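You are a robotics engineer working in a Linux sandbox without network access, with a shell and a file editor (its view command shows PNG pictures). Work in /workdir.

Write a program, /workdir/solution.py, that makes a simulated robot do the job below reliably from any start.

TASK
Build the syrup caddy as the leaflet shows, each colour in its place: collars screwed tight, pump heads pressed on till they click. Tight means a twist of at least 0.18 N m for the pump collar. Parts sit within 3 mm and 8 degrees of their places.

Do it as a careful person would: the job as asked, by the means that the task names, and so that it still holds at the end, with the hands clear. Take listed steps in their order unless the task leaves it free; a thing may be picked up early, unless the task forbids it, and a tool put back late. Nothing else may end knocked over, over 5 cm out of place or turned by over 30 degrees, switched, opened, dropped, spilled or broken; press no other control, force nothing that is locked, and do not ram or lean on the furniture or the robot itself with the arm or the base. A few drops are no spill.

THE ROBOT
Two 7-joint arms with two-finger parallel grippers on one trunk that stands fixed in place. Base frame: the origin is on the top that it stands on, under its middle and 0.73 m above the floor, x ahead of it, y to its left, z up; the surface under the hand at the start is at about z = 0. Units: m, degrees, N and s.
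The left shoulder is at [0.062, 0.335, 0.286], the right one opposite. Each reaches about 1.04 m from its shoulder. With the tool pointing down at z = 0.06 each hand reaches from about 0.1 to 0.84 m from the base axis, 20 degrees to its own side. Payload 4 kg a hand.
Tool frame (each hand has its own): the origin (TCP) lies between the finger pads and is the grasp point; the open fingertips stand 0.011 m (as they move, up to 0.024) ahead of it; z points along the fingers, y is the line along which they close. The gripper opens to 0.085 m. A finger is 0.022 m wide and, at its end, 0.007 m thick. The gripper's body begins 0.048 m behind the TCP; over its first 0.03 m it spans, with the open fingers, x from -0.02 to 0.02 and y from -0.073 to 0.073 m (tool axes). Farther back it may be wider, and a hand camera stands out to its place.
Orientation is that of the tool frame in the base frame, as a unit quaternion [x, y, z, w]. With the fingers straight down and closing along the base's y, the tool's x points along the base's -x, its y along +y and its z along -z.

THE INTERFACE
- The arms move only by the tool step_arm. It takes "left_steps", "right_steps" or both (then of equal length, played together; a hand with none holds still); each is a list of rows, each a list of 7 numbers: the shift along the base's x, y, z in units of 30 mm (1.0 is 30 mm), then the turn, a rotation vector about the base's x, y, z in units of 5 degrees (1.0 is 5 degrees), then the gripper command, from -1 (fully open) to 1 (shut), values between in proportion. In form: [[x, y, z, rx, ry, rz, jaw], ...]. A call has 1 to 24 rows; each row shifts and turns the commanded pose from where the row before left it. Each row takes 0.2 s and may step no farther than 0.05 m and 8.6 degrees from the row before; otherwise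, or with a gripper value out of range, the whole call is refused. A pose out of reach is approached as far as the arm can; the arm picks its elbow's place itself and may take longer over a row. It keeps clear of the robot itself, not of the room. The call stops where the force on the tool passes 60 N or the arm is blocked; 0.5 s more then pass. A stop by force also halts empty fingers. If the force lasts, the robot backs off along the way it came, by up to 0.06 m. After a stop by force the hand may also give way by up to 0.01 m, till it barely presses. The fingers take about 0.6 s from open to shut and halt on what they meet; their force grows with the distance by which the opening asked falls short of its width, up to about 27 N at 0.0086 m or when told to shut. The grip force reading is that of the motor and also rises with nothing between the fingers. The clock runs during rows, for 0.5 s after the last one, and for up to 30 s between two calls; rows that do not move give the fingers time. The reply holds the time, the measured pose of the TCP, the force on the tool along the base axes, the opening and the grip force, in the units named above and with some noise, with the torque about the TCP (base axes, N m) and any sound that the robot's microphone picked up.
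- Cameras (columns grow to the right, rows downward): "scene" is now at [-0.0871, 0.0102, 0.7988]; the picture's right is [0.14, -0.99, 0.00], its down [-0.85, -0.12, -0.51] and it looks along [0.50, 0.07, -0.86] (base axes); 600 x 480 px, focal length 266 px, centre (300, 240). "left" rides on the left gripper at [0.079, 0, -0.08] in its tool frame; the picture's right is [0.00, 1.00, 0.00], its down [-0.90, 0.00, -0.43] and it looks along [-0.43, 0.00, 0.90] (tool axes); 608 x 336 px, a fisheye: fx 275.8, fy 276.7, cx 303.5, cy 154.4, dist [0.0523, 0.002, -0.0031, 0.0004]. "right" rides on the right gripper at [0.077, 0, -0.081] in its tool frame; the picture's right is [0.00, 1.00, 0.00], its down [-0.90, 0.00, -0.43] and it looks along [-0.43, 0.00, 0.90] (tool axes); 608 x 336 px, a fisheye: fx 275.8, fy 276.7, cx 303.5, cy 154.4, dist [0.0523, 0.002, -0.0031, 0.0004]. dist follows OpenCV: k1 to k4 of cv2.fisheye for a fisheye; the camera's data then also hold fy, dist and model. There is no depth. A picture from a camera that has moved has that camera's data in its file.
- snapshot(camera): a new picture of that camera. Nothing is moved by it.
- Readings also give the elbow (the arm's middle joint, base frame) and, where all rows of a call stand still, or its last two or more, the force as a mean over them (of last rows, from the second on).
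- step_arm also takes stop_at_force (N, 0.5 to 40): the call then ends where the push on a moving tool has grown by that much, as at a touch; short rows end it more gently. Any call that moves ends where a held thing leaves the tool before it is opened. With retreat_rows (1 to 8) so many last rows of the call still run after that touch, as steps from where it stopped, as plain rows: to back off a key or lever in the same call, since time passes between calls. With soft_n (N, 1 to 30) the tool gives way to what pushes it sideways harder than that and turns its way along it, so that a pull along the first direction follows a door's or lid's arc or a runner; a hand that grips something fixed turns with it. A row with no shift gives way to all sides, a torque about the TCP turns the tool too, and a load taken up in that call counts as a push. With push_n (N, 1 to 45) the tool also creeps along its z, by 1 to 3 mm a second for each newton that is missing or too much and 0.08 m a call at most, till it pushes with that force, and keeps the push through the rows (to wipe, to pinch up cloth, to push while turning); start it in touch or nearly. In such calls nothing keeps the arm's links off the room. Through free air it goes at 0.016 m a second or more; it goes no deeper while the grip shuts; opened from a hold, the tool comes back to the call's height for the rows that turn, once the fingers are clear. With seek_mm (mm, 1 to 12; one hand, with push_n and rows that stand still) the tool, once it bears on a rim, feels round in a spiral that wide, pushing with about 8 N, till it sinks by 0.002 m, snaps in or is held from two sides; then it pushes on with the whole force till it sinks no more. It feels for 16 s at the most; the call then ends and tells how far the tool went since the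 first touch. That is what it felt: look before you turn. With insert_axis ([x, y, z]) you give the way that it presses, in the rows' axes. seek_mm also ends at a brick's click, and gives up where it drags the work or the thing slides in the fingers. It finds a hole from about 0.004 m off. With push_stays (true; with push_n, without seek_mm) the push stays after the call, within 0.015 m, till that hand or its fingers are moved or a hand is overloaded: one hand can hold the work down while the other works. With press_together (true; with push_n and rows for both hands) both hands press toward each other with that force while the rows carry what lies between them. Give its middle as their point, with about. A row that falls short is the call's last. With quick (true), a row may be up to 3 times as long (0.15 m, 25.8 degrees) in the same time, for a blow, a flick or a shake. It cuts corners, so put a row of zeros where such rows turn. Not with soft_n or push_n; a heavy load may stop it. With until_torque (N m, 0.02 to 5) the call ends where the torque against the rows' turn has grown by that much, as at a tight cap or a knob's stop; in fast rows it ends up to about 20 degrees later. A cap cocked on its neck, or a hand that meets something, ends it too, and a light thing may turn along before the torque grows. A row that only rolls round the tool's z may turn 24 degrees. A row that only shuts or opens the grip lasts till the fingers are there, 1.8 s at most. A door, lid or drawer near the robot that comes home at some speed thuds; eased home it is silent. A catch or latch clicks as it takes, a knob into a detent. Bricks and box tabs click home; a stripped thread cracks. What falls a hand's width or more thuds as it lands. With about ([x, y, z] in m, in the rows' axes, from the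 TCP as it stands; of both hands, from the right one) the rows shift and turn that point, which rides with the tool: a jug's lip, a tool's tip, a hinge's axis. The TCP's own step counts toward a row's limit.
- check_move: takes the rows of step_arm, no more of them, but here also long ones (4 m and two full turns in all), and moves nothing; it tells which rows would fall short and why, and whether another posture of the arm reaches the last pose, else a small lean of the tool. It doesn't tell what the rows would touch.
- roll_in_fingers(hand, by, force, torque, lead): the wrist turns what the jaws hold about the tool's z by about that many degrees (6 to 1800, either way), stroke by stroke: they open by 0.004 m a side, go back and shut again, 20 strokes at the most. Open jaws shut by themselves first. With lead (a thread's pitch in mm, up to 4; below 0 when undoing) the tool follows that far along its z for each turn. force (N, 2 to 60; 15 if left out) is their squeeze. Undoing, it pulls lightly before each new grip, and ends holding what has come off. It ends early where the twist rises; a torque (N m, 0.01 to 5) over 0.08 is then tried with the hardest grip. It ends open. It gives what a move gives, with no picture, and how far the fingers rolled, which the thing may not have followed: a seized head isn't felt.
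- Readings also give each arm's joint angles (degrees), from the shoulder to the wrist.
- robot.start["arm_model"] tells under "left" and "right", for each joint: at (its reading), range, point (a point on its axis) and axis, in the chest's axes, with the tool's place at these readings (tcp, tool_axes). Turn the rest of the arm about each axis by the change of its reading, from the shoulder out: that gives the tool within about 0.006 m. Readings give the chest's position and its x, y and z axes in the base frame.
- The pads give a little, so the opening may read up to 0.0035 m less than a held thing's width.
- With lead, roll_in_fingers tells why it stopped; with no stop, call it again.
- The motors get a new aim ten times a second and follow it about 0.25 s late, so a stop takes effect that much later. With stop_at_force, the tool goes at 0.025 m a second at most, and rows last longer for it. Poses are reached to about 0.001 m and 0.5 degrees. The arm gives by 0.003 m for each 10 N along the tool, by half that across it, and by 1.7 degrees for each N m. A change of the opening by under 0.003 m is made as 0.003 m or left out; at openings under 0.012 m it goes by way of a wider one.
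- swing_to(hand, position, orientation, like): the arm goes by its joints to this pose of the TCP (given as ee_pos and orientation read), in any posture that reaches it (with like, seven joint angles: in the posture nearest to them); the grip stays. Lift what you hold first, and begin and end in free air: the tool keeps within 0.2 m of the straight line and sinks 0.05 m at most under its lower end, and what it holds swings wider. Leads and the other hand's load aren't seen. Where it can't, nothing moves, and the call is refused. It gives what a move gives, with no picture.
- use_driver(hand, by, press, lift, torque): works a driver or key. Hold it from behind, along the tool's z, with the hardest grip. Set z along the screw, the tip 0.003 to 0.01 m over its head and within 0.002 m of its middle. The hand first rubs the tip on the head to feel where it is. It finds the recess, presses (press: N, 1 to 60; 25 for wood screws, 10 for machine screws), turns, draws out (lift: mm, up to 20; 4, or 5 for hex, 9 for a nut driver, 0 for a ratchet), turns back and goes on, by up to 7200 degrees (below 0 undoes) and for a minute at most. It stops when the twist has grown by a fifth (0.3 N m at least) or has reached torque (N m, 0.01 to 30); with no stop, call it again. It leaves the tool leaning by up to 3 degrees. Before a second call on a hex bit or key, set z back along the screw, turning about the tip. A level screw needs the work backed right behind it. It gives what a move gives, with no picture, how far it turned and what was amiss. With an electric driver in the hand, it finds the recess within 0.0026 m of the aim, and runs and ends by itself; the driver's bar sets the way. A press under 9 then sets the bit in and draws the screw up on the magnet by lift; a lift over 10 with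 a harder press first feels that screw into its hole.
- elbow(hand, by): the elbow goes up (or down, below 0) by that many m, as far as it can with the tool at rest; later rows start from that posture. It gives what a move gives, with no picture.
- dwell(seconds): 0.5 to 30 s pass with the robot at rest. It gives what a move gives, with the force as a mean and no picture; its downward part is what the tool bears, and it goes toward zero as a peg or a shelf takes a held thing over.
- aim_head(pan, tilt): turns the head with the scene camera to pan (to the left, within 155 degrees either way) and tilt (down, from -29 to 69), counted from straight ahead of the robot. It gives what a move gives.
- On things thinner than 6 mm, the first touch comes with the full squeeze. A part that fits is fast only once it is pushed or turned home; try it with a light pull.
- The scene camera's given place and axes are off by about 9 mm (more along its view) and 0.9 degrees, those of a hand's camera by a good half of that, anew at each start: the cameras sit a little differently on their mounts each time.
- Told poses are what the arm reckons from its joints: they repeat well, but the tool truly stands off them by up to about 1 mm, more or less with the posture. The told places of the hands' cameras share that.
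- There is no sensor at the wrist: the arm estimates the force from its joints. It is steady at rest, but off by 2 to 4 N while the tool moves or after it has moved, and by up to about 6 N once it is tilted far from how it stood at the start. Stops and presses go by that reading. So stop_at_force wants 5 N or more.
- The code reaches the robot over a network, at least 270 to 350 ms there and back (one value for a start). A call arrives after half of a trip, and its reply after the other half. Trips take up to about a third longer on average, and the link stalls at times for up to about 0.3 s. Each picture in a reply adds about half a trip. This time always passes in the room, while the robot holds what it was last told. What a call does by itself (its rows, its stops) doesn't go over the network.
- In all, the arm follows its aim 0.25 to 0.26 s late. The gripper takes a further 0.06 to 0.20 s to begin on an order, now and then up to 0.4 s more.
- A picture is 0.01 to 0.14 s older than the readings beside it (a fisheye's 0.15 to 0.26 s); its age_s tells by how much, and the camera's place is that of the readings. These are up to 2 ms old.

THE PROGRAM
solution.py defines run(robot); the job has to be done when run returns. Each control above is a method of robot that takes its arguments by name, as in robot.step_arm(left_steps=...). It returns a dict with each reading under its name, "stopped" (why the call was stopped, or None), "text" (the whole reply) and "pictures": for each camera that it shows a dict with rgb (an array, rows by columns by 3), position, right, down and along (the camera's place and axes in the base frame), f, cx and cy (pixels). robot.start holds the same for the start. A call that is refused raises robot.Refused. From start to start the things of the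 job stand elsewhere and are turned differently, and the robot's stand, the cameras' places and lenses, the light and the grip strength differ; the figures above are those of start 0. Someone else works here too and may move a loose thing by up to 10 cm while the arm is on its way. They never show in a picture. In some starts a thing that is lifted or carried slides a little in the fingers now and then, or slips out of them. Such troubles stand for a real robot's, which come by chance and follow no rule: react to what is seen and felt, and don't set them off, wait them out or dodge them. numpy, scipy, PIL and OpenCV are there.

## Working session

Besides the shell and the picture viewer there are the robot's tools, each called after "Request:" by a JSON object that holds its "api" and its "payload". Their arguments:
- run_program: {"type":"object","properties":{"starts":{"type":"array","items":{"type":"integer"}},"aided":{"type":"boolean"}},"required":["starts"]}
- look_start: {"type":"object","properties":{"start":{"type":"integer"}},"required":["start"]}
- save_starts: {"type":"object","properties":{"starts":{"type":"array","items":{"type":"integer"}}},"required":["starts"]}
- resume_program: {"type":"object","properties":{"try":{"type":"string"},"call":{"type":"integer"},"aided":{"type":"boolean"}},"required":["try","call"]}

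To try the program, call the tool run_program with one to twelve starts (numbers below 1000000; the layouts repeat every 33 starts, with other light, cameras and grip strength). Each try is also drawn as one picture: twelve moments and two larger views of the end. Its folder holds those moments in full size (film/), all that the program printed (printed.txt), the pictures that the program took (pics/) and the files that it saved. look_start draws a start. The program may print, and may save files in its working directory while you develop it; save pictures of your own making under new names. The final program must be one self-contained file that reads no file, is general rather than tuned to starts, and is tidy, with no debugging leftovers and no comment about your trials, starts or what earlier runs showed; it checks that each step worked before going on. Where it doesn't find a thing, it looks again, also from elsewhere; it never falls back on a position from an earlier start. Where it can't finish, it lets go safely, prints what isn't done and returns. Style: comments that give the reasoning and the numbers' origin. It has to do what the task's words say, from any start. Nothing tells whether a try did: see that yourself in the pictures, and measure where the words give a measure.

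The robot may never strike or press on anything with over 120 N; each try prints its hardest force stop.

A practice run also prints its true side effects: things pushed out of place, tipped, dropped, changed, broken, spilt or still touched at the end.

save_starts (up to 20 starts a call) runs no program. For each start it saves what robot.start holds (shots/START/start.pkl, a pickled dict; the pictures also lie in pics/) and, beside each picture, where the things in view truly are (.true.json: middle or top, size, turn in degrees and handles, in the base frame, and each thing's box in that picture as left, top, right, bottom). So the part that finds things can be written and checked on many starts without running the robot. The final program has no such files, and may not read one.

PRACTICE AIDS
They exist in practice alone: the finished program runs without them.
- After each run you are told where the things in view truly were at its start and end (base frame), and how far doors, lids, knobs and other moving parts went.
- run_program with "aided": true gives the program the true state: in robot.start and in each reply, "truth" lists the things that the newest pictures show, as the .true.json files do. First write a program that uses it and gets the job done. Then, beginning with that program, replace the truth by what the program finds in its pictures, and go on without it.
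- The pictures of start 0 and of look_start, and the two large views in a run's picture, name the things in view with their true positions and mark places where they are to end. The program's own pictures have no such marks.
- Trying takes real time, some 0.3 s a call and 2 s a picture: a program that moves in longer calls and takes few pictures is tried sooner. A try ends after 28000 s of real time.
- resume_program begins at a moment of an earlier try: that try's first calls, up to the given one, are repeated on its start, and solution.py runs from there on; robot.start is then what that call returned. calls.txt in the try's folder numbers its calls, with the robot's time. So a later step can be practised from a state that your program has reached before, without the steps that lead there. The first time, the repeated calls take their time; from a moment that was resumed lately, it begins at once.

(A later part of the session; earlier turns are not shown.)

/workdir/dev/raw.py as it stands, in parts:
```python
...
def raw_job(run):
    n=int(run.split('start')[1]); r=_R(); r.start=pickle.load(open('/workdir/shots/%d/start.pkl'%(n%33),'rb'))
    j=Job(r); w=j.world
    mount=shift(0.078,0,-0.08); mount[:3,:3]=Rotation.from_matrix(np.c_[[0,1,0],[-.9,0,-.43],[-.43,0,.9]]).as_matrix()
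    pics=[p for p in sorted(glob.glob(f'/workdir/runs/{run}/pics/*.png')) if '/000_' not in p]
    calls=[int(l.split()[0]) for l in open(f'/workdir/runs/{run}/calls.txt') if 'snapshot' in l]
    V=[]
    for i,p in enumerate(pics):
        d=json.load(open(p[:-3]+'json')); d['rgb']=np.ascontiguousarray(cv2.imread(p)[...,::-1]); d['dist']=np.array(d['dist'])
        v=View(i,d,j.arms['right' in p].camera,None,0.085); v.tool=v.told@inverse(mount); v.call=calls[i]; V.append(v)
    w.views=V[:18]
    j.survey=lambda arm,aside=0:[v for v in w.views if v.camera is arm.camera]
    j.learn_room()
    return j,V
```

Request:
{"api": "run_program", "payload": {"starts": [170,171,172,173,174,175,176,177,178,179,180,181]}}

```text
start 170: the program ran to its end; ended at 1471 s after 500 calls; force stops 0; side effects: none; picture: runs/027_start170/film.png
truly, at the start (base frame, m): syrup caddy middle [0.369, -0.009, 0.023], turned -90.0 degrees; lime pump bottle middle [0.215, 0.39, 0.053], turned 107.0 degrees; syrup pump middle [0.304, -0.215, 0.078], turned -90.0 degrees; lime name plate middle [0.39, -0.334, 0.027], turned -90.0 degrees; mango pump bottle middle [0.416, 0.418, 0.058], turned -49.0 degrees; syrup pump middle [0.39, -0.215, 0.078], turned -90.0 degrees; mango name plate middle [0.476, -0.334, 0.027], turned -90.0 degrees; ginger pump bottle middle [0.354, 0.215, 0.062], turned 67.0 degrees; syrup pump middle [0.476, -0.215, 0.078], turned -90.0 degrees; ginger name plate middle [0.304, -0.334, 0.027], turned -90.0 degrees; pump collar middle [0.254, 0.274, 0.018], turned 153.0 degrees; pump head middle [0.572, -0.294, 0.012], turned -32.0 degrees; pump collar middle [0.483, 0.114, 0.011], turned 110.0 degrees; pump head middle [0.101,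 -0.184, 0.012], turned 45.0 degrees; pump collar middle [0.433, 0.179, 0.016], turned -106.0 degrees; pump head middle [0.389, -0.272, 0.021], turned -90.0 degrees
truly, at the end (base frame, m): syrup caddy middle [0.369, -0.008, 0.023], turned -91.0 degrees; lime pump bottle middle [0.387, 0.079, 0.066], turned -1.0 degrees; syrup pump middle [0.384, -0.095, 0.092], turned -56.0 degrees; lime name plate middle [0.33, 0.081, 0.031], turned 89.0 degrees; mango pump bottle middle [0.385, -0.009, 0.066], turned -91.0 degrees; syrup pump middle [0.387, 0.08, 0.092], turned -31.0 degrees; mango name plate middle [0.329, -0.007, 0.031], turned 89.0 degrees; ginger pump bottle middle [0.384, -0.096, 0.066], turned 89.0 degrees; syrup pump middle [0.385, -0.009, 0.092], turned -81.0 degrees; ginger name plate middle [0.327, -0.095, 0.031], turned 89.0 degrees; pump collar middle [0.387, 0.079, 0.116], turned 95.0 degrees; pump head middle [0.373, 0.08, 0.162], turned -89.0 degrees; pump collar middle [0.385, -0.009, 0.116], turned 153.0 degrees; pump head middle [0.372, -0.009, 0.162], turned -92.0 degrees; pump collar middle [0.384, -0.096, 0.116], turned -165.0 degrees; pump head middle [0.371, -0.095, 0.162], turned -91.0 degrees
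Trying again: the caddy isn't where it was.
Trying again: the mango plate slipped out of the fingers.
The caddy is built.

start 171: the program ran to its end; ended at 1375 s after 450 calls; force stops 0; side effects: none; picture: runs/027_start171/film.png
truly, at the start (base frame, m): syrup caddy middle [0.372, 0.006, 0.023], turned -98.0 degrees; lime pump bottle middle [0.601, 0.283, 0.053], turned -12.0 degrees; syrup pump middle [0.304, -0.215, 0.078], turned -90.0 degrees; lime name plate middle [0.39, -0.334, 0.027], turned -90.0 degrees; mango pump bottle middle [0.474, 0.285, 0.062], turned 113.0 degrees; syrup pump middle [0.39, -0.215, 0.078], turned -90.0 degrees; mango name plate middle [0.476, -0.334, 0.027], turned -90.0 degrees; ginger pump bottle middle [0.457, 0.442, 0.026], turned 90.0 degrees; syrup pump middle [0.476, -0.215, 0.078], turned -90.0 degrees; ginger name plate middle [0.304, -0.334, 0.027], turned -90.0 degrees; pump collar middle [0.195, -0.031, 0.011], turned -116.0 degrees; pump head middle [0.392, -0.418, 0.012], turned -27.0 degrees; pump collar middle [0.509, 0.208, 0.02], turned -104.0 degrees; pump head middle [0.588, -0.351, 0.012], turned 148.0 degrees; pump collar middle [0.175, 0.309, 0.011], turned -97.0 degrees; pump head middle [0.389, -0.272, 0.021], turned -90.0 degrees
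truly, at the end (base frame, m): syrup caddy middle [0.372, 0.006, 0.023], turned -98.0 degrees; lime pump bottle middle [0.4, 0.092, 0.066], turned -8.0 degrees; syrup pump middle [0.377, -0.083, 0.092], turned -54.0 degrees; lime name plate middle [0.344, 0.098, 0.031], turned 82.0 degrees; mango pump bottle middle [0.388, 0.004, 0.066], turned 82.0 degrees; syrup pump middle [0.399, 0.092, 0.092], turned -23.0 degrees; mango name plate middle [0.332, 0.011, 0.031], turned -98.0 degrees; ginger pump bottle middle [0.377, -0.083, 0.066], turned -97.0 degrees; syrup pump middle [0.388, 0.004, 0.092], turned -98.0 degrees; ginger name plate middle [0.321, -0.075, 0.031], turned 81.0 degrees; pump collar middle [0.377, -0.083, 0.116], turned -88.0 degrees; pump head middle [0.387, 0.094, 0.162], turned -96.0 degrees; pump collar middle [0.388, 0.004, 0.116], turned 138.0 degrees; pump head middle [0.375, 0.006, 0.162], turned -98.0 degrees; pump collar middle [0.4, 0.092, 0.116], turned -133.0 degrees; pump head middle [0.364, -0.081, 0.162], turned -97.0 degrees
Trying again: the mango plate slipped out of the fingers.
The caddy is built.

start 172: the program ran to its end; ended at 1468 s after 484 calls; force stops 0; side effects: none; picture: runs/027_start172/film.png
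truly, at the start (base frame, m): syrup caddy middle [0.382, 0.003, 0.023], turned -94.0 degrees; lime pump bottle middle [0.407, 0.368, 0.062], turned -1.0 degrees; syrup pump middle [0.304, -0.215, 0.078], turned -90.0 degrees; lime name plate middle [0.39, -0.334, 0.027], turned -90.0 degrees; mango pump bottle middle [0.528, 0.434, 0.026], turned -117.0 degrees; syrup pump middle [0.39, -0.215, 0.078], turned -90.0 degrees; mango name plate middle [0.476, -0.334, 0.027], turned -90.0 degrees; ginger pump bottle middle [0.497, 0.106, 0.053], turned -165.0 degrees; syrup pump middle [0.476, -0.215, 0.078], turned -90.0 degrees; ginger name plate middle [0.304, -0.334, 0.027], turned -90.0 degrees; pump collar middle [0.208, 0.071, 0.011], turned 88.0 degrees; pump head middle [0.629, -0.31, 0.012], turned 77.0 degrees; pump collar middle [0.563, 0.301, 0.011], turned -2.0 degrees; pump head middle [0.199, -0.17, 0.012], turned 114.0 degrees; pump collar middle [0.338, 0.411, 0.011], turned 79.0 degrees; pump head middle [0.389, -0.272, 0.021], turned -90.0 degrees
truly, at the end (base frame, m): syrup caddy middle [0.382, 0.003, 0.023], turned -94.0 degrees; lime pump bottle middle [0.404, 0.09, 0.066], turned -4.0 degrees; lime name plate middle [0.348, 0.094, 0.031], turned 86.0 degrees; mango pump bottle middle [0.398, 0.002, 0.066], turned 86.0 degrees; syrup pump middle [0.397, 0.002, 0.092], turned -81.0 degrees; mango name plate middle [0.341, 0.007, 0.031], turned 86.0 degrees; ginger pump bottle middle [0.391, -0.085, 0.066], turned 85.0 degrees; syrup pump middle [0.405, 0.091, 0.092], turned -19.0 degrees; ginger name plate middle [0.335, -0.081, 0.031], turned 85.0 degrees; pump collar middle [0.391, -0.085, 0.116], turned -18.0 degrees; pump head middle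 [0.392, 0.091, 0.162], turned -92.0 degrees; pump collar middle [0.404, 0.09, 0.116], turned -90.0 degrees; pump head middle [0.384, 0.003, 0.162], turned -94.0 degrees; pump collar middle [0.398, 0.002, 0.116], turned 29.0 degrees; pump head middle [0.378, -0.085, 0.162], turned -95.0 degrees
Trying again: the ginger bottle slipped out of the fingers.
Trying again: no way was found to get the ginger bottle to its place.
Trying again: no way was found to get the ginger bottle to its place.
The caddy is built.

start 173: the program ran to its end; ended at 1864 s after 619 calls; force stops 0; side effects: none; picture: runs/027_start173/film.png
truly, at the start (base frame, m): syrup caddy middle [0.32, 0.059, 0.023], turned -88.0 degrees; lime pump bottle middle [0.542, 0.378, 0.053], turned -113.0 degrees; syrup pump middle [0.264, -0.149, 0.078], turned -90.0 degrees; lime name plate middle [0.349, -0.269, 0.027], turned -90.0 degrees; mango pump bottle middle [0.364, 0.388, 0.062], turned -151.0 degrees; syrup pump middle [0.35, -0.15, 0.078], turned -90.0 degrees; mango name plate middle [0.435, -0.269, 0.027], turned -90.0 degrees; ginger pump bottle middle [0.324, 0.493, 0.057], turned 101.0 degrees; syrup pump middle [0.436, -0.15, 0.078], turned -90.0 degrees; ginger name plate middle [0.263, -0.268, 0.027], turned -90.0 degrees; pump collar middle [0.217, 0.286, 0.02], turned -140.0 degrees; pump head middle [0.434, 0.009, 0.012], turned -95.0 degrees; pump collar middle [0.212, 0.463, 0.017], turned -37.0 degrees; pump head middle [0.233, -0.35, 0.012], turned 119.0 degrees; pump collar middle [0.376, 0.3, 0.02], turned 103.0 degrees; pump head middle [0.349, -0.207, 0.021], turned -90.0 degrees
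truly, at the end (base frame, m): syrup caddy middle [0.32, 0.059, 0.023], turned -88.0 degrees; lime pump bottle middle [0.334, 0.147, 0.066], turned -178.0 degrees; syrup pump middle [0.339, -0.029, 0.092], turned -92.0 degrees; lime name plate middle [0.277, 0.146, 0.031], turned 92.0 degrees; mango pump bottle middle [0.336, 0.059, 0.066], turned 93.0 degrees; syrup pump middle [0.336, 0.059, 0.092], turned -76.0 degrees; mango name plate middle [0.28, 0.057, 0.031], turned 92.0 degrees; ginger pump bottle middle [0.339, -0.029, 0.066], turned 2.0 degrees; syrup pump middle [0.335, 0.147, 0.092], turned -65.0 degrees; ginger name plate middle [0.283, -0.03, 0.031], turned 92.0 degrees; pump collar middle [0.336, 0.059, 0.116], turned -127.0 degrees; pump head middle [0.322, 0.147, 0.162], turned -87.0 degrees; pump collar middle [0.334, 0.147, 0.116], turned -65.0 degrees; pump head middle [0.323, 0.059, 0.162], turned -88.0 degrees; pump collar middle [0.339, -0.029, 0.116], turned -94.0 degrees; pump head middle [0.326, -0.029, 0.162], turned -89.0 degrees
Trying again: the black collar slipped out of the fingers.
Trying again: the mango head slipped out of the fingers.
Trying again: swing_to was refused: it found no way there; nothing moved.
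Trying again: the ginger plate slipped out of the fingers.
The caddy is built.

start 174: the program ran to its end; ended at 1553 s after 508 calls; force stops 0; side effects: none; picture: runs/027_start174/film.png
truly, at the start (base frame, m): syrup caddy middle [0.37, 0.028, 0.023], turned -92.0 degrees; lime pump bottle middle [0.355, 0.44, 0.057], turned 108.0 degrees; syrup pump middle [0.304, -0.215, 0.078], turned -90.0 degrees; lime name plate middle [0.39, -0.334, 0.027], turned -90.0 degrees; mango pump bottle middle [0.462, 0.45, 0.057], turned -124.0 degrees; syrup pump middle [0.39, -0.215, 0.078], turned -90.0 degrees; mango name plate middle [0.476, -0.334, 0.027], turned -90.0 degrees; ginger pump bottle middle [0.188, 0.384, 0.053], turned 43.0 degrees; syrup pump middle [0.476, -0.215, 0.078], turned -90.0 degrees; ginger name plate middle [0.304, -0.334, 0.027], turned -90.0 degrees; pump collar middle [0.316, 0.227, 0.02], turned 51.0 degrees; pump head middle [0.209, -0.187, 0.012], turned 85.0 degrees; pump collar middle [0.507, 0.288, 0.017], turned -124.0 degrees; pump head middle [0.593, -0.312, 0.012], turned -34.0 degrees; pump collar middle [0.494, 0.123, 0.011], turned -89.0 degrees; pump head middle [0.389, -0.272, 0.021], turned -90.0 degrees
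truly, at the end (base frame, m): syrup caddy middle [0.367, 0.025, 0.023], turned -92.0 degrees; lime pump bottle middle [0.387, 0.112, 0.066], turned 88.0 degrees; syrup pump middle [0.381, -0.062, 0.092], turned -77.0 degrees; lime name plate middle [0.33, 0.114, 0.031], turned 87.0 degrees; mango pump bottle middle [0.384, 0.024, 0.066], turned -92.0 degrees; syrup pump middle [0.384, 0.024, 0.092], turned -36.0 degrees; mango name plate middle [0.327, 0.026, 0.031], turned 88.0 degrees; ginger pump bottle middle [0.381, -0.063, 0.066], turned 88.0 degrees; syrup pump middle [0.386, 0.112, 0.092], turned -21.0 degrees; ginger name plate middle [0.324, -0.062, 0.031], turned 88.0 degrees; pump collar middle [0.381, -0.063, 0.116], turned -26.0 degrees; pump head middle [0.373, 0.112, 0.162], turned -91.0 degrees; pump collar middle [0.387, 0.112, 0.116], turned -128.0 degrees; pump head middle [0.371, 0.025, 0.162], turned -92.0 degrees; pump collar middle [0.384, 0.024, 0.116], turned -122.0 degrees; pump head middle [0.368, -0.062, 0.162], turned -91.0 degrees
Trying again: the mango head slipped out of the fingers.
Trying again: the caddy isn't where it was.
The caddy is built.

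start 175: the program ran to its end; ended at 1551 s after 499 calls; force stops 0; side effects: none; picture: runs/027_start175/film.png
truly, at the start (base frame, m): syrup caddy middle [0.38, 0.02, 0.023], turned -80.0 degrees; lime pump bottle middle [0.189, 0.423, 0.053], turned 156.0 degrees; syrup pump middle [0.293, -0.191, 0.078], turned -92.0 degrees; lime name plate middle [0.374, -0.314, 0.027], turned -92.0 degrees; mango pump bottle middle [0.473, 0.428, 0.053], turned -58.0 degrees; syrup pump middle [0.379, -0.195, 0.078], turned -92.0 degrees; mango name plate middle [0.459, -0.317, 0.027], turned -92.0 degrees; ginger pump bottle middle [0.595, 0.288, 0.026], turned 98.0 degrees; syrup pump middle [0.465, -0.198, 0.078], turned -92.0 degrees; ginger name plate middle [0.288, -0.31, 0.027], turned -92.0 degrees; pump collar middle [0.205, 0.272, 0.011], turned 73.0 degrees; pump head middle [0.601, -0.377, 0.012], turned 40.0 degrees; pump collar middle [0.262, 0.354, 0.02], turned 94.0 degrees; pump head middle [0.583, -0.252, 0.012], turned 4.0 degrees; pump collar middle [0.292, 0.442, 0.011], turned 65.0 degrees; pump head middle [0.375, -0.252, 0.021], turned -92.0 degrees
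truly, at the end (base frame, m): syrup caddy middle [0.38, 0.02, 0.023], turned -80.0 degrees; lime pump bottle middle [0.38, 0.11, 0.066], turned -170.0 degrees; syrup pump middle [0.412, -0.064, 0.092], turned -54.0 degrees; lime name plate middle [0.325, 0.099, 0.031], turned 100.0 degrees; mango pump bottle middle [0.396, 0.023, 0.066], turned -80.0 degrees; syrup pump middle [0.379, 0.11, 0.092], turned -37.0 degrees; mango name plate middle [0.341, 0.012, 0.031], turned 100.0 degrees; ginger pump bottle middle [0.411, -0.064, 0.066], turned 10.0 degrees; syrup pump middle [0.396, 0.024, 0.092], turned -88.0 degrees; ginger name plate middle [0.356, -0.074, 0.031], turned 101.0 degrees; pump collar middle [0.396, 0.023, 0.116], turned -31.0 degrees; pump head middle [0.367, 0.107, 0.162], turned -79.0 degrees; pump collar middle [0.411, -0.064, 0.116], turned 15.0 degrees; pump head middle [0.383, 0.021, 0.162], turned -80.0 degrees; pump collar middle [0.38, 0.11, 0.116], turned 102.0 degrees; pump head middle [0.399, -0.066, 0.162], turned -82.0 degrees
Trying again: no way was found to get the ginger bottle to its place.
Trying again: no way was found to get the ginger bottle to its place.
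Trying again: the black collar slipped out of the fingers.
Trying again: the ginger plate slipped out of the fingers.
The caddy is built.

start 176: the program ran to its end; ended at 1502 s after 507 calls; force stops 0; side effects: none; picture: runs/027_start176/film.png
truly, at the start (base frame, m): syrup caddy middle [0.324, 0.039, 0.023], turned -92.0 degrees; lime pump bottle middle [0.206, 0.496, 0.026], turned 145.0 degrees; syrup pump middle [0.254, -0.165, 0.078], turned -90.0 degrees; lime name plate middle [0.34, -0.284, 0.027], turned -90.0 degrees; mango pump bottle middle [0.508, 0.448, 0.026], turned 22.0 degrees; syrup pump middle [0.34, -0.165, 0.078], turned -90.0 degrees; mango name plate middle [0.426, -0.284, 0.027], turned -90.0 degrees; ginger pump bottle middle [0.15, 0.453, 0.057], turned 87.0 degrees; syrup pump middle [0.426, -0.165, 0.078], turned -90.0 degrees; ginger name plate middle [0.254, -0.284, 0.027], turned -90.0 degrees; pump collar middle [0.264, 0.23, 0.015], turned 120.0 degrees; pump head middle [0.423, -0.032, 0.012], turned -156.0 degrees; pump collar middle [0.347, 0.24, 0.016], turned 69.0 degrees; pump head middle [0.192, -0.108, 0.012], turned 171.0 degrees; pump collar middle [0.426, 0.151, 0.011], turned -26.0 degrees; pump head middle [0.339, -0.222, 0.021], turned -90.0 degrees
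truly, at the end (base frame, m): syrup caddy middle [0.324, 0.039, 0.023], turned -92.0 degrees; lime pump bottle middle [0.344, 0.127, 0.066], turned -2.0 degrees; syrup pump middle [0.338, -0.049, 0.092], turned -90.0 degrees; lime name plate middle [0.287, 0.129, 0.031], turned 88.0 degrees; mango pump bottle middle [0.341, 0.038, 0.066], turned -2.0 degrees; syrup pump middle [0.341, 0.038, 0.092], turned -93.0 degrees; mango name plate middle [0.285, 0.04, 0.031], turned 88.0 degrees; ginger pump bottle middle [0.338, -0.05, 0.066], turned 178.0 degrees; syrup pump middle [0.343, 0.127, 0.092], turned -79.0 degrees; ginger name plate middle [0.282, -0.047, 0.031], turned 88.0 degrees; pump collar middle [0.341, 0.038, 0.116], turned 116.0 degrees; pump head middle [0.33, 0.128, 0.162], turned -92.0 degrees; pump collar middle [0.338, -0.05, 0.116], turned 23.0 degrees; pump head middle [0.328, 0.038, 0.162], turned -92.0 degrees; pump collar middle [0.344, 0.127, 0.116], turned -32.0 degrees; pump head middle [0.325, -0.049, 0.162], turned -93.0 degrees
Trying again: the fingers didn't close on the black collar as they should.
The caddy is built.

start 177: the program ran to its end; ended at 1409 s after 473 calls; force stops 0; side effects: none; picture: runs/027_start177/film.png
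truly, at the start (base frame, m): syrup caddy middle [0.395, -0.012, 0.023], turned -88.0 degrees; lime pump bottle middle [0.198, 0.342, 0.053], turned -57.0 degrees; syrup pump middle [0.304, -0.215, 0.078], turned -90.0 degrees; lime name plate middle [0.39, -0.334, 0.027], turned -90.0 degrees; mango pump bottle middle [0.484, 0.323, 0.062], turned -36.0 degrees; syrup pump middle [0.39, -0.215, 0.078], turned -90.0 degrees; mango name plate middle [0.476, -0.334, 0.027], turned -90.0 degrees; ginger pump bottle middle [0.417, 0.206, 0.062], turned 0.0 degrees; syrup pump middle [0.476, -0.215, 0.078], turned -90.0 degrees; ginger name plate middle [0.304, -0.334, 0.027], turned -90.0 degrees; pump collar middle [0.202, 0.148, 0.011], turned 124.0 degrees; pump head middle [0.343, -0.408, 0.012], turned 47.0 degrees; pump collar middle [0.501, 0.181, 0.017], turned 138.0 degrees; pump head middle [0.196, -0.321, 0.012], turned -15.0 degrees; pump collar middle [0.615, 0.345, 0.011], turned -117.0 degrees; pump head middle [0.389, -0.272, 0.021], turned -90.0 degrees
truly, at the end (base frame, m): syrup caddy middle [0.395, -0.012, 0.023], turned -88.0 degrees; lime pump bottle middle [0.409, 0.077, 0.066], turned -88.0 degrees; lime name plate middle [0.352, 0.075, 0.031], turned 92.0 degrees; mango pump bottle middle [0.412, -0.011, 0.066], turned -88.0 degrees; mango name plate middle [0.355, -0.013, 0.031], turned 92.0 degrees; ginger pump bottle middle [0.415, -0.099, 0.066], turned 2.0 degrees; syrup pump middle [0.415, -0.099, 0.092], turned -104.0 degrees; ginger name plate middle [0.358, -0.101, 0.031], turned 92.0 degrees; pump collar middle [0.415, -0.099, 0.116], turned 86.0 degrees; pump head middle [0.396, 0.077, 0.162], turned -87.0 degrees; pump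 collar middle [0.412, -0.011, 0.116], turned 99.0 degrees; pump head middle [0.399, -0.011, 0.162], turned -91.0 degrees; pump collar middle [0.409, 0.077, 0.116], turned 140.0 degrees; pump head middle [0.402, -0.099, 0.162], turned -89.0 degrees
The caddy is built.

start 178: the program ran to its end; ended at 1461 s after 481 calls; force stops 0; side effects: none; picture: runs/027_start178/film.png
truly, at the start (base frame, m): syrup caddy middle [0.373, -0.044, 0.023], turned -89.0 degrees; lime pump bottle middle [0.554, 0.211, 0.053], turned 96.0 degrees; syrup pump middle [0.312, -0.255, 0.078], turned -92.0 degrees; lime name plate middle [0.395, -0.377, 0.027], turned -92.0 degrees; mango pump bottle middle [0.467, 0.39, 0.053], turned -90.0 degrees; syrup pump middle [0.398, -0.258, 0.078], turned -92.0 degrees; mango name plate middle [0.481, -0.379, 0.027], turned -92.0 degrees; ginger pump bottle middle [0.592, 0.285, 0.026], turned -105.0 degrees; syrup pump middle [0.484, -0.26, 0.078], turned -92.0 degrees; ginger name plate middle [0.309, -0.374, 0.027], turned -92.0 degrees; pump collar middle [0.249, -0.006, 0.011], turned 58.0 degrees; pump head middle [0.188, -0.371, 0.012], turned -109.0 degrees; pump collar middle [0.373, 0.405, 0.011], turned -99.0 degrees; pump head middle [0.44, -0.409, 0.021], turned -29.0 degrees; pump collar middle [0.491, 0.059, 0.011], turned 125.0 degrees; pump head middle [0.396, -0.315, 0.021], turned -92.0 degrees
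truly, at the end (base frame, m): syrup caddy middle [0.373, -0.044, 0.023], turned -89.0 degrees; lime pump bottle middle [0.388, 0.044, 0.066], turned 91.0 degrees; syrup pump middle [0.391, -0.132, 0.092], turned -60.0 degrees; lime name plate middle [0.331, 0.043, 0.031], turned 90.0 degrees; mango pump bottle middle [0.39, -0.043, 0.066], turned -179.0 degrees; syrup pump middle [0.388, 0.043, 0.092], turned -34.0 degrees; mango name plate middle [0.333, -0.045, 0.031], turned 91.0 degrees; ginger pump bottle middle [0.391, -0.131, 0.066], turned -89.0 degrees; ginger name plate middle [0.335, -0.133, 0.031], turned 91.0 degrees; pump collar middle [0.391, -0.131, 0.116], turned 40.0 degrees; pump head middle [0.375, 0.043, 0.162], turned -90.0 degrees; pump collar middle [0.39, -0.043, 0.116], turned -144.0 degrees; pump head middle [0.376, -0.043, 0.162], turned -88.0 degrees; pump collar middle [0.388, 0.044, 0.116], turned 120.0 degrees; pump head middle [0.378, -0.132, 0.162], turned -88.0 degrees
Trying again: no way was found to get the ginger bottle to its place.
The caddy is built.

start 179: the program ran to its end; ended at 1409 s after 457 calls; force stops 0; side effects: none; picture: runs/027_start179/film.png
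truly, at the start (base frame, m): syrup caddy middle [0.374, -0.012, 0.023], turned -92.0 degrees; lime pump bottle middle [0.259, 0.44, 0.053], turned 149.0 degrees; syrup pump middle [0.304, -0.215, 0.078], turned -90.0 degrees; lime name plate middle [0.39, -0.334, 0.027], turned -90.0 degrees; mango pump bottle middle [0.159, 0.35, 0.053], turned -75.0 degrees; syrup pump middle [0.39, -0.215, 0.078], turned -90.0 degrees; mango name plate middle [0.476, -0.334, 0.027], turned -90.0 degrees; ginger pump bottle middle [0.441, 0.354, 0.062], turned 94.0 degrees; syrup pump middle [0.476, -0.215, 0.078], turned -90.0 degrees; ginger name plate middle [0.304, -0.334, 0.027], turned -90.0 degrees; pump collar middle [0.256, -0.108, 0.011], turned 23.0 degrees; pump head middle [0.598, -0.25, 0.012], turned 148.0 degrees; pump collar middle [0.301, 0.349, 0.02], turned 116.0 degrees; pump head middle [0.458, -0.423, 0.012], turned -91.0 degrees; pump collar middle [0.386, 0.172, 0.015], turned -54.0 degrees; pump head middle [0.389, -0.272, 0.021], turned -90.0 degrees
truly, at the end (base frame, m): syrup caddy middle [0.374, -0.012, 0.023], turned -92.0 degrees; lime pump bottle middle [0.394, 0.075, 0.066], turned 88.0 degrees; syrup pump middle [0.388, -0.101, 0.092], turned -93.0 degrees; lime name plate middle [0.338, 0.077, 0.031], turned 88.0 degrees; mango pump bottle middle [0.391, -0.013, 0.066], turned 178.0 degrees; syrup pump middle [0.391, -0.012, 0.092], turned -78.0 degrees; mango name plate middle [0.334, -0.011, 0.031], turned 87.0 degrees; ginger pump bottle middle [0.387, -0.101, 0.066], turned -2.0 degrees; syrup pump middle [0.395, 0.075, 0.092], turned -82.0 degrees; ginger name plate middle [0.331, -0.099, 0.031], turned 88.0 degrees; pump collar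 middle [0.387, -0.101, 0.116], turned 21.0 degrees; pump head middle [0.382, 0.076, 0.162], turned -95.0 degrees; pump collar middle [0.394, 0.075, 0.116], turned -161.0 degrees; pump head middle [0.378, -0.012, 0.162], turned -91.0 degrees; pump collar middle [0.391, -0.013, 0.116], turned -85.0 degrees; pump head middle [0.375, -0.1, 0.162], turned -92.0 degrees
The caddy is built.

start 180: the program ran to its end; ended at 1436 s after 483 calls; force stops 0; side effects: none; picture: runs/027_start180/film.png
truly, at the start (base frame, m): syrup caddy middle [0.331, -0.04, 0.023], turned -87.0 degrees; lime pump bottle middle [0.381, 0.25, 0.062], turned 93.0 degrees; syrup pump middle [0.254, -0.265, 0.078], turned -90.0 degrees; lime name plate middle [0.34, -0.384, 0.027], turned -90.0 degrees; mango pump bottle middle [0.463, 0.38, 0.026], turned -116.0 degrees; syrup pump middle [0.34, -0.265, 0.078], turned -90.0 degrees; mango name plate middle [0.426, -0.384, 0.027], turned -90.0 degrees; ginger pump bottle middle [0.24, 0.384, 0.053], turned -143.0 degrees; syrup pump middle [0.426, -0.265, 0.078], turned -90.0 degrees; ginger name plate middle [0.254, -0.384, 0.027], turned -90.0 degrees; pump collar middle [0.153, 0.165, 0.011], turned 148.0 degrees; pump head middle [0.44, -0.159, 0.012], turned -13.0 degrees; pump collar middle [0.44, -0.091, 0.011], turned -72.0 degrees; pump head middle [0.587, -0.406, 0.012], turned 144.0 degrees; pump collar middle [0.432, 0.091, 0.011], turned -174.0 degrees; pump head middle [0.339, -0.322, 0.021], turned -90.0 degrees
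truly, at the end (base frame, m): syrup caddy middle [0.331, -0.04, 0.023], turned -87.0 degrees; lime pump bottle middle [0.342, 0.049, 0.066], turned 93.0 degrees; syrup pump middle [0.353, -0.127, 0.092], turned -41.0 degrees; lime name plate middle [0.286, 0.045, 0.031], turned 94.0 degrees; mango pump bottle middle [0.347, -0.039, 0.066], turned 93.0 degrees; syrup pump middle [0.347, -0.039, 0.092], turned -23.0 degrees; mango name plate middle [0.291, -0.042, 0.031], turned 93.0 degrees; ginger pump bottle middle [0.353, -0.127, 0.066], turned -87.0 degrees; syrup pump middle [0.342, 0.049, 0.092], turned -10.0 degrees; ginger name plate middle [0.297, -0.13, 0.031], turned 93.0 degrees; pump collar middle [0.342, 0.049, 0.116], turned 124.0 degrees; pump head middle [0.329, 0.048, 0.162], turned -88.0 degrees; pump collar middle [0.347, -0.039, 0.116], turned -83.0 degrees; pump head middle [0.334, -0.04, 0.162], turned -87.0 degrees; pump collar middle [0.353, -0.127, 0.116], turned 173.0 degrees; pump head middle [0.34, -0.128, 0.162], turned -87.0 degrees
The caddy is built.

start 181: the program ran to its end; ended at 1322 s after 438 calls; force stops 0; side effects: none; picture: runs/027_start181/film.png
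truly, at the start (base frame, m): syrup caddy middle [0.403, 0.002, 0.023], turned -100.0 degrees; lime pump bottle middle [0.275, 0.312, 0.062], turned 79.0 degrees; syrup pump middle [0.282, -0.22, 0.078], turned -90.0 degrees; lime name plate middle [0.368, -0.339, 0.027], turned -90.0 degrees; mango pump bottle middle [0.328, 0.44, 0.053], turned -43.0 degrees; syrup pump middle [0.368, -0.22, 0.078], turned -90.0 degrees; mango name plate middle [0.454, -0.339, 0.027], turned -90.0 degrees; ginger pump bottle middle [0.435, 0.434, 0.053], turned -83.0 degrees; syrup pump middle [0.454, -0.22, 0.078], turned -90.0 degrees; ginger name plate middle [0.282, -0.339, 0.027], turned -90.0 degrees; pump collar middle [0.223, -0.016, 0.011], turned -32.0 degrees; pump head middle [0.557, -0.359, 0.012], turned 142.0 degrees; pump collar middle [0.458, 0.196, 0.02], turned 168.0 degrees; pump head middle [0.39, -0.417, 0.012], turned -92.0 degrees; pump collar middle [0.621, 0.274, 0.011], turned 17.0 degrees; pump head middle [0.367, -0.277, 0.021], turned -90.0 degrees
truly, at the end (base frame, m): syrup caddy middle [0.404, 0.002, 0.023], turned -100.0 degrees; lime pump bottle middle [0.436, 0.085, 0.066], turned 80.0 degrees; syrup pump middle [0.404, -0.087, 0.092], turned -64.0 degrees; lime name plate middle [0.381, 0.096, 0.031], turned 79.0 degrees; mango pump bottle middle [0.42, -0.001, 0.066], turned -100.0 degrees; syrup pump middle [0.436, 0.085, 0.092], turned -23.0 degrees; mango name plate middle [0.365, 0.009, 0.031], turned 79.0 degrees; ginger pump bottle middle [0.404, -0.087, 0.066], turned 170.0 degrees; syrup pump middle [0.42, -0.001, 0.092], turned -60.0 degrees; ginger name plate middle [0.348, -0.078, 0.031], turned 79.0 degrees; pump collar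 middle [0.404, -0.087, 0.116], turned -18.0 degrees; pump head middle [0.423, 0.087, 0.162], turned -99.0 degrees; pump collar middle [0.42, -0.001, 0.116], turned -113.0 degrees; pump head middle [0.407, 0.002, 0.162], turned -101.0 degrees; pump collar middle [0.436, 0.085, 0.116], turned 22.0 degrees; pump head middle [0.392, -0.085, 0.162], turned -102.0 degrees
The caddy is built.
```

```bash
cd /workdir; cp solution.py tmp/final_027.py; cat > dev/ends.py <<'E'
import sys,glob,cv2,numpy as np
ims=[]
for r in sorted(glob.glob('runs/%s_start*'%sys.argv[1])):
    p=sorted(glob.glob(r+'/pics/*.png'))[-int(sys.argv[2]) if len(sys.argv)>2 else -1]; im=cv2.imread(p); im=(255*(im/255.)**.7).astype(np.uint8)[::-1,::-1].copy()
    cv2.putText(im,r[9:],(4,16),0,.6,(0,255,255),2); ims.append(im)
h,w=ims[0].shape[:2]; c=3; S=np.zeros((-(-len(ims)//c)*h,c*w,3),np.uint8)
for j,i in enumerate(ims): S[j//c*h:][:h,j%c*w:][:,:w]=i
cv2.imwrite('tmp/ends.png',S)
E
python3 dev/ends.py 027 3
```

```text
(no output)
```

View /workdir/tmp/ends.png

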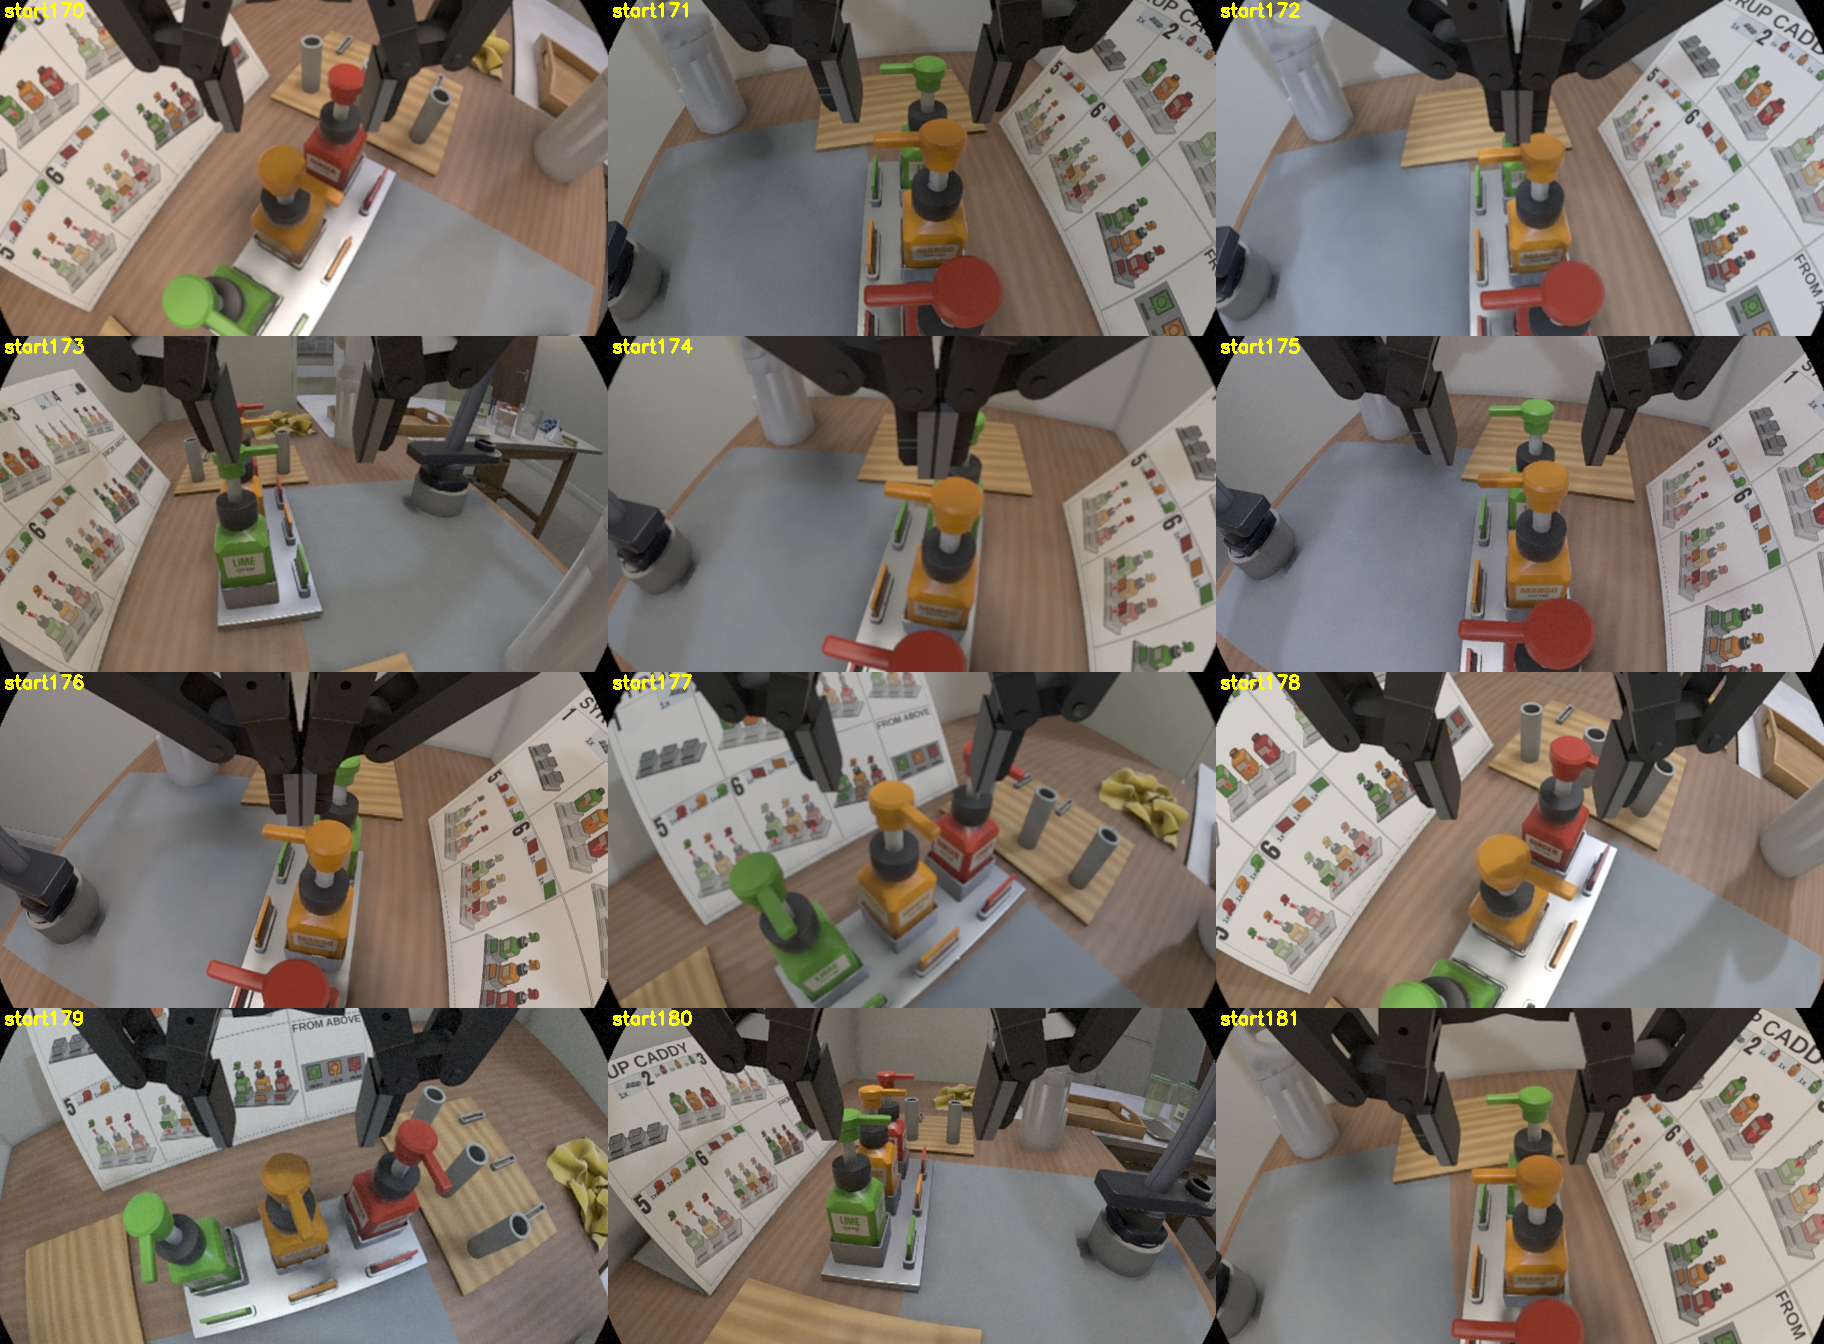

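View /workdir/runs/027_start173/film.png

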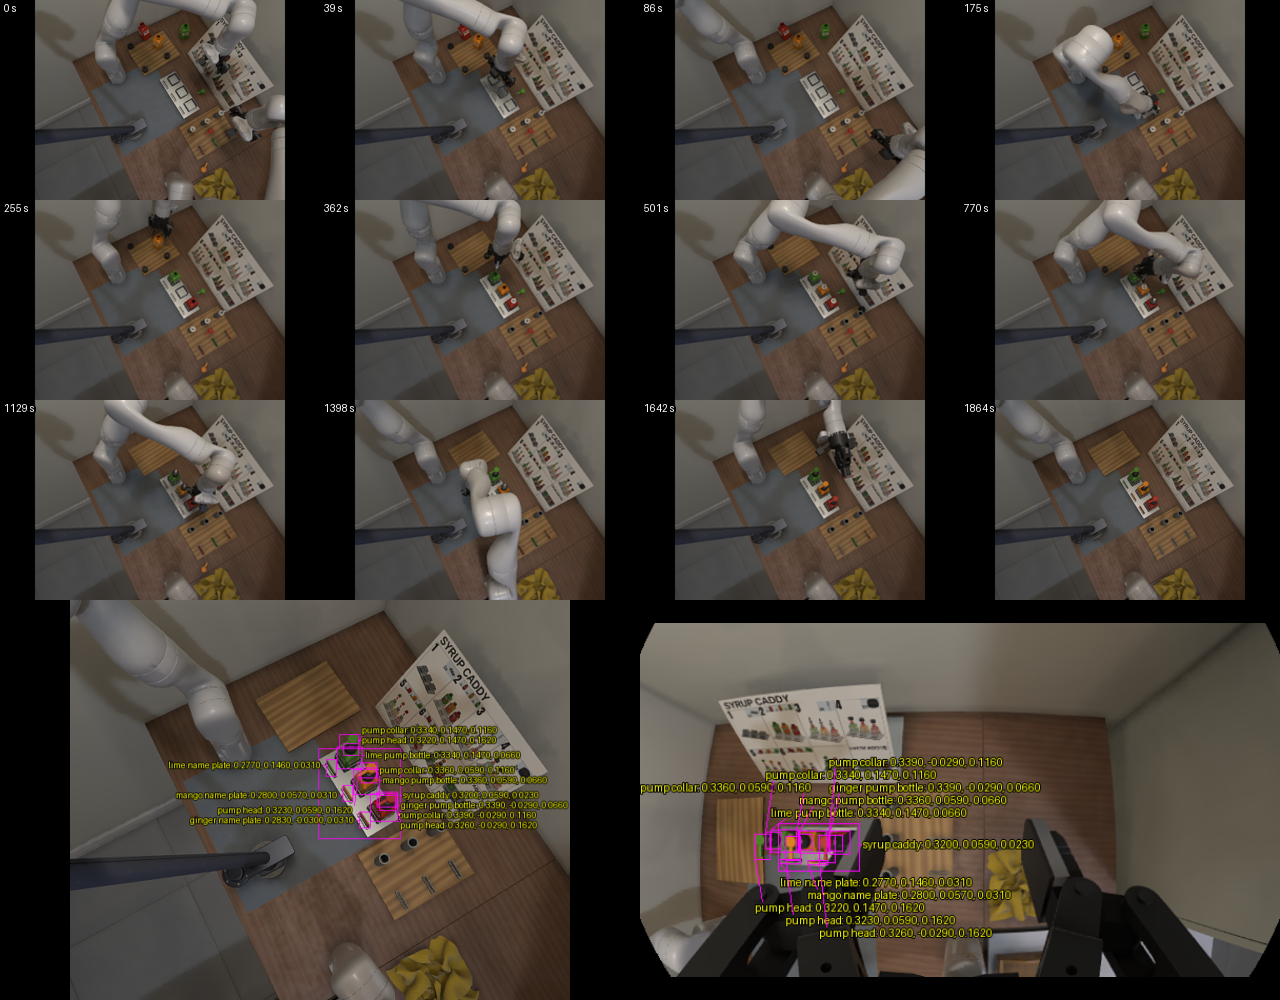

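```bash
cd /workdir && cmp solution.py tmp/final_027.py && echo same && wc -l solution.py && python3 -m py_compile solution.py && echo compiled && grep -nE "open\(|pickle|truth|np\.load|imread|imwrite|\.save\(" solution.py; grep -niE "\btrial|\brun [0-9]|start [0-9]|earlier run|debug|TODO" solution.py; sed -n 1,60p solution.py
```

```text
same
2316 solution.py
compiled
"""Builds the syrup caddy in the leaflet's order: bottles, pumps, collars, heads, name plates.

The hand cameras survey the top and are calibrated on those same pictures. Each part is found by
fitting its outline to several pictures. One planner moves every part: it tries grasps with both arms
against a model of the room, and sets a part down or hands it over where no single grasp will do.
Lengths are in metres and angles in degrees unless a name or a comment says otherwise.
"""
import contextlib
import functools
import itertools
from dataclasses import dataclass, field

import cv2
import numpy as np
from scipy import ndimage
from scipy.optimize import least_squares
from scipy.spatial.transform import Rotation

MM = 0.001
UP = np.array([0.0, 0.0, 1.0])


class Trouble(Exception):
    """A step didn't work; the caller looks again and tries anew."""


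class Barred(Trouble):
    """An arm finds no way to its aim, or ends short of it without touching anything."""


class Touched(Trouble):
    """A hand met something where the way was thought to be free."""


class NoWay(Trouble):
    """No grasp gets a part to its place as things stand."""


# ---------------------------------------------------------------------------------------- geometry

def shift(x=0.0, y=0.0, z=0.0):
    pose = np.eye(4)
    pose[:3, 3] = x, y, z
    return pose


def turn(axis, degrees):
    """The pose that turns about 'x', 'y', 'z' or a unit vector."""
    axis = np.eye(3)['xyz'.index(axis)] if isinstance(axis, str) else np.asarray(axis)
    pose = np.eye(4)
    pose[:3, :3] = Rotation.from_rotvec(axis * np.radians(degrees)).as_matrix()
    return pose


def inverse(pose):
    return np.linalg.inv(pose)


def carry(pose, points):
    """Points given in the pose's frame, in the outer frame. Many poses give many sets of points."""
```

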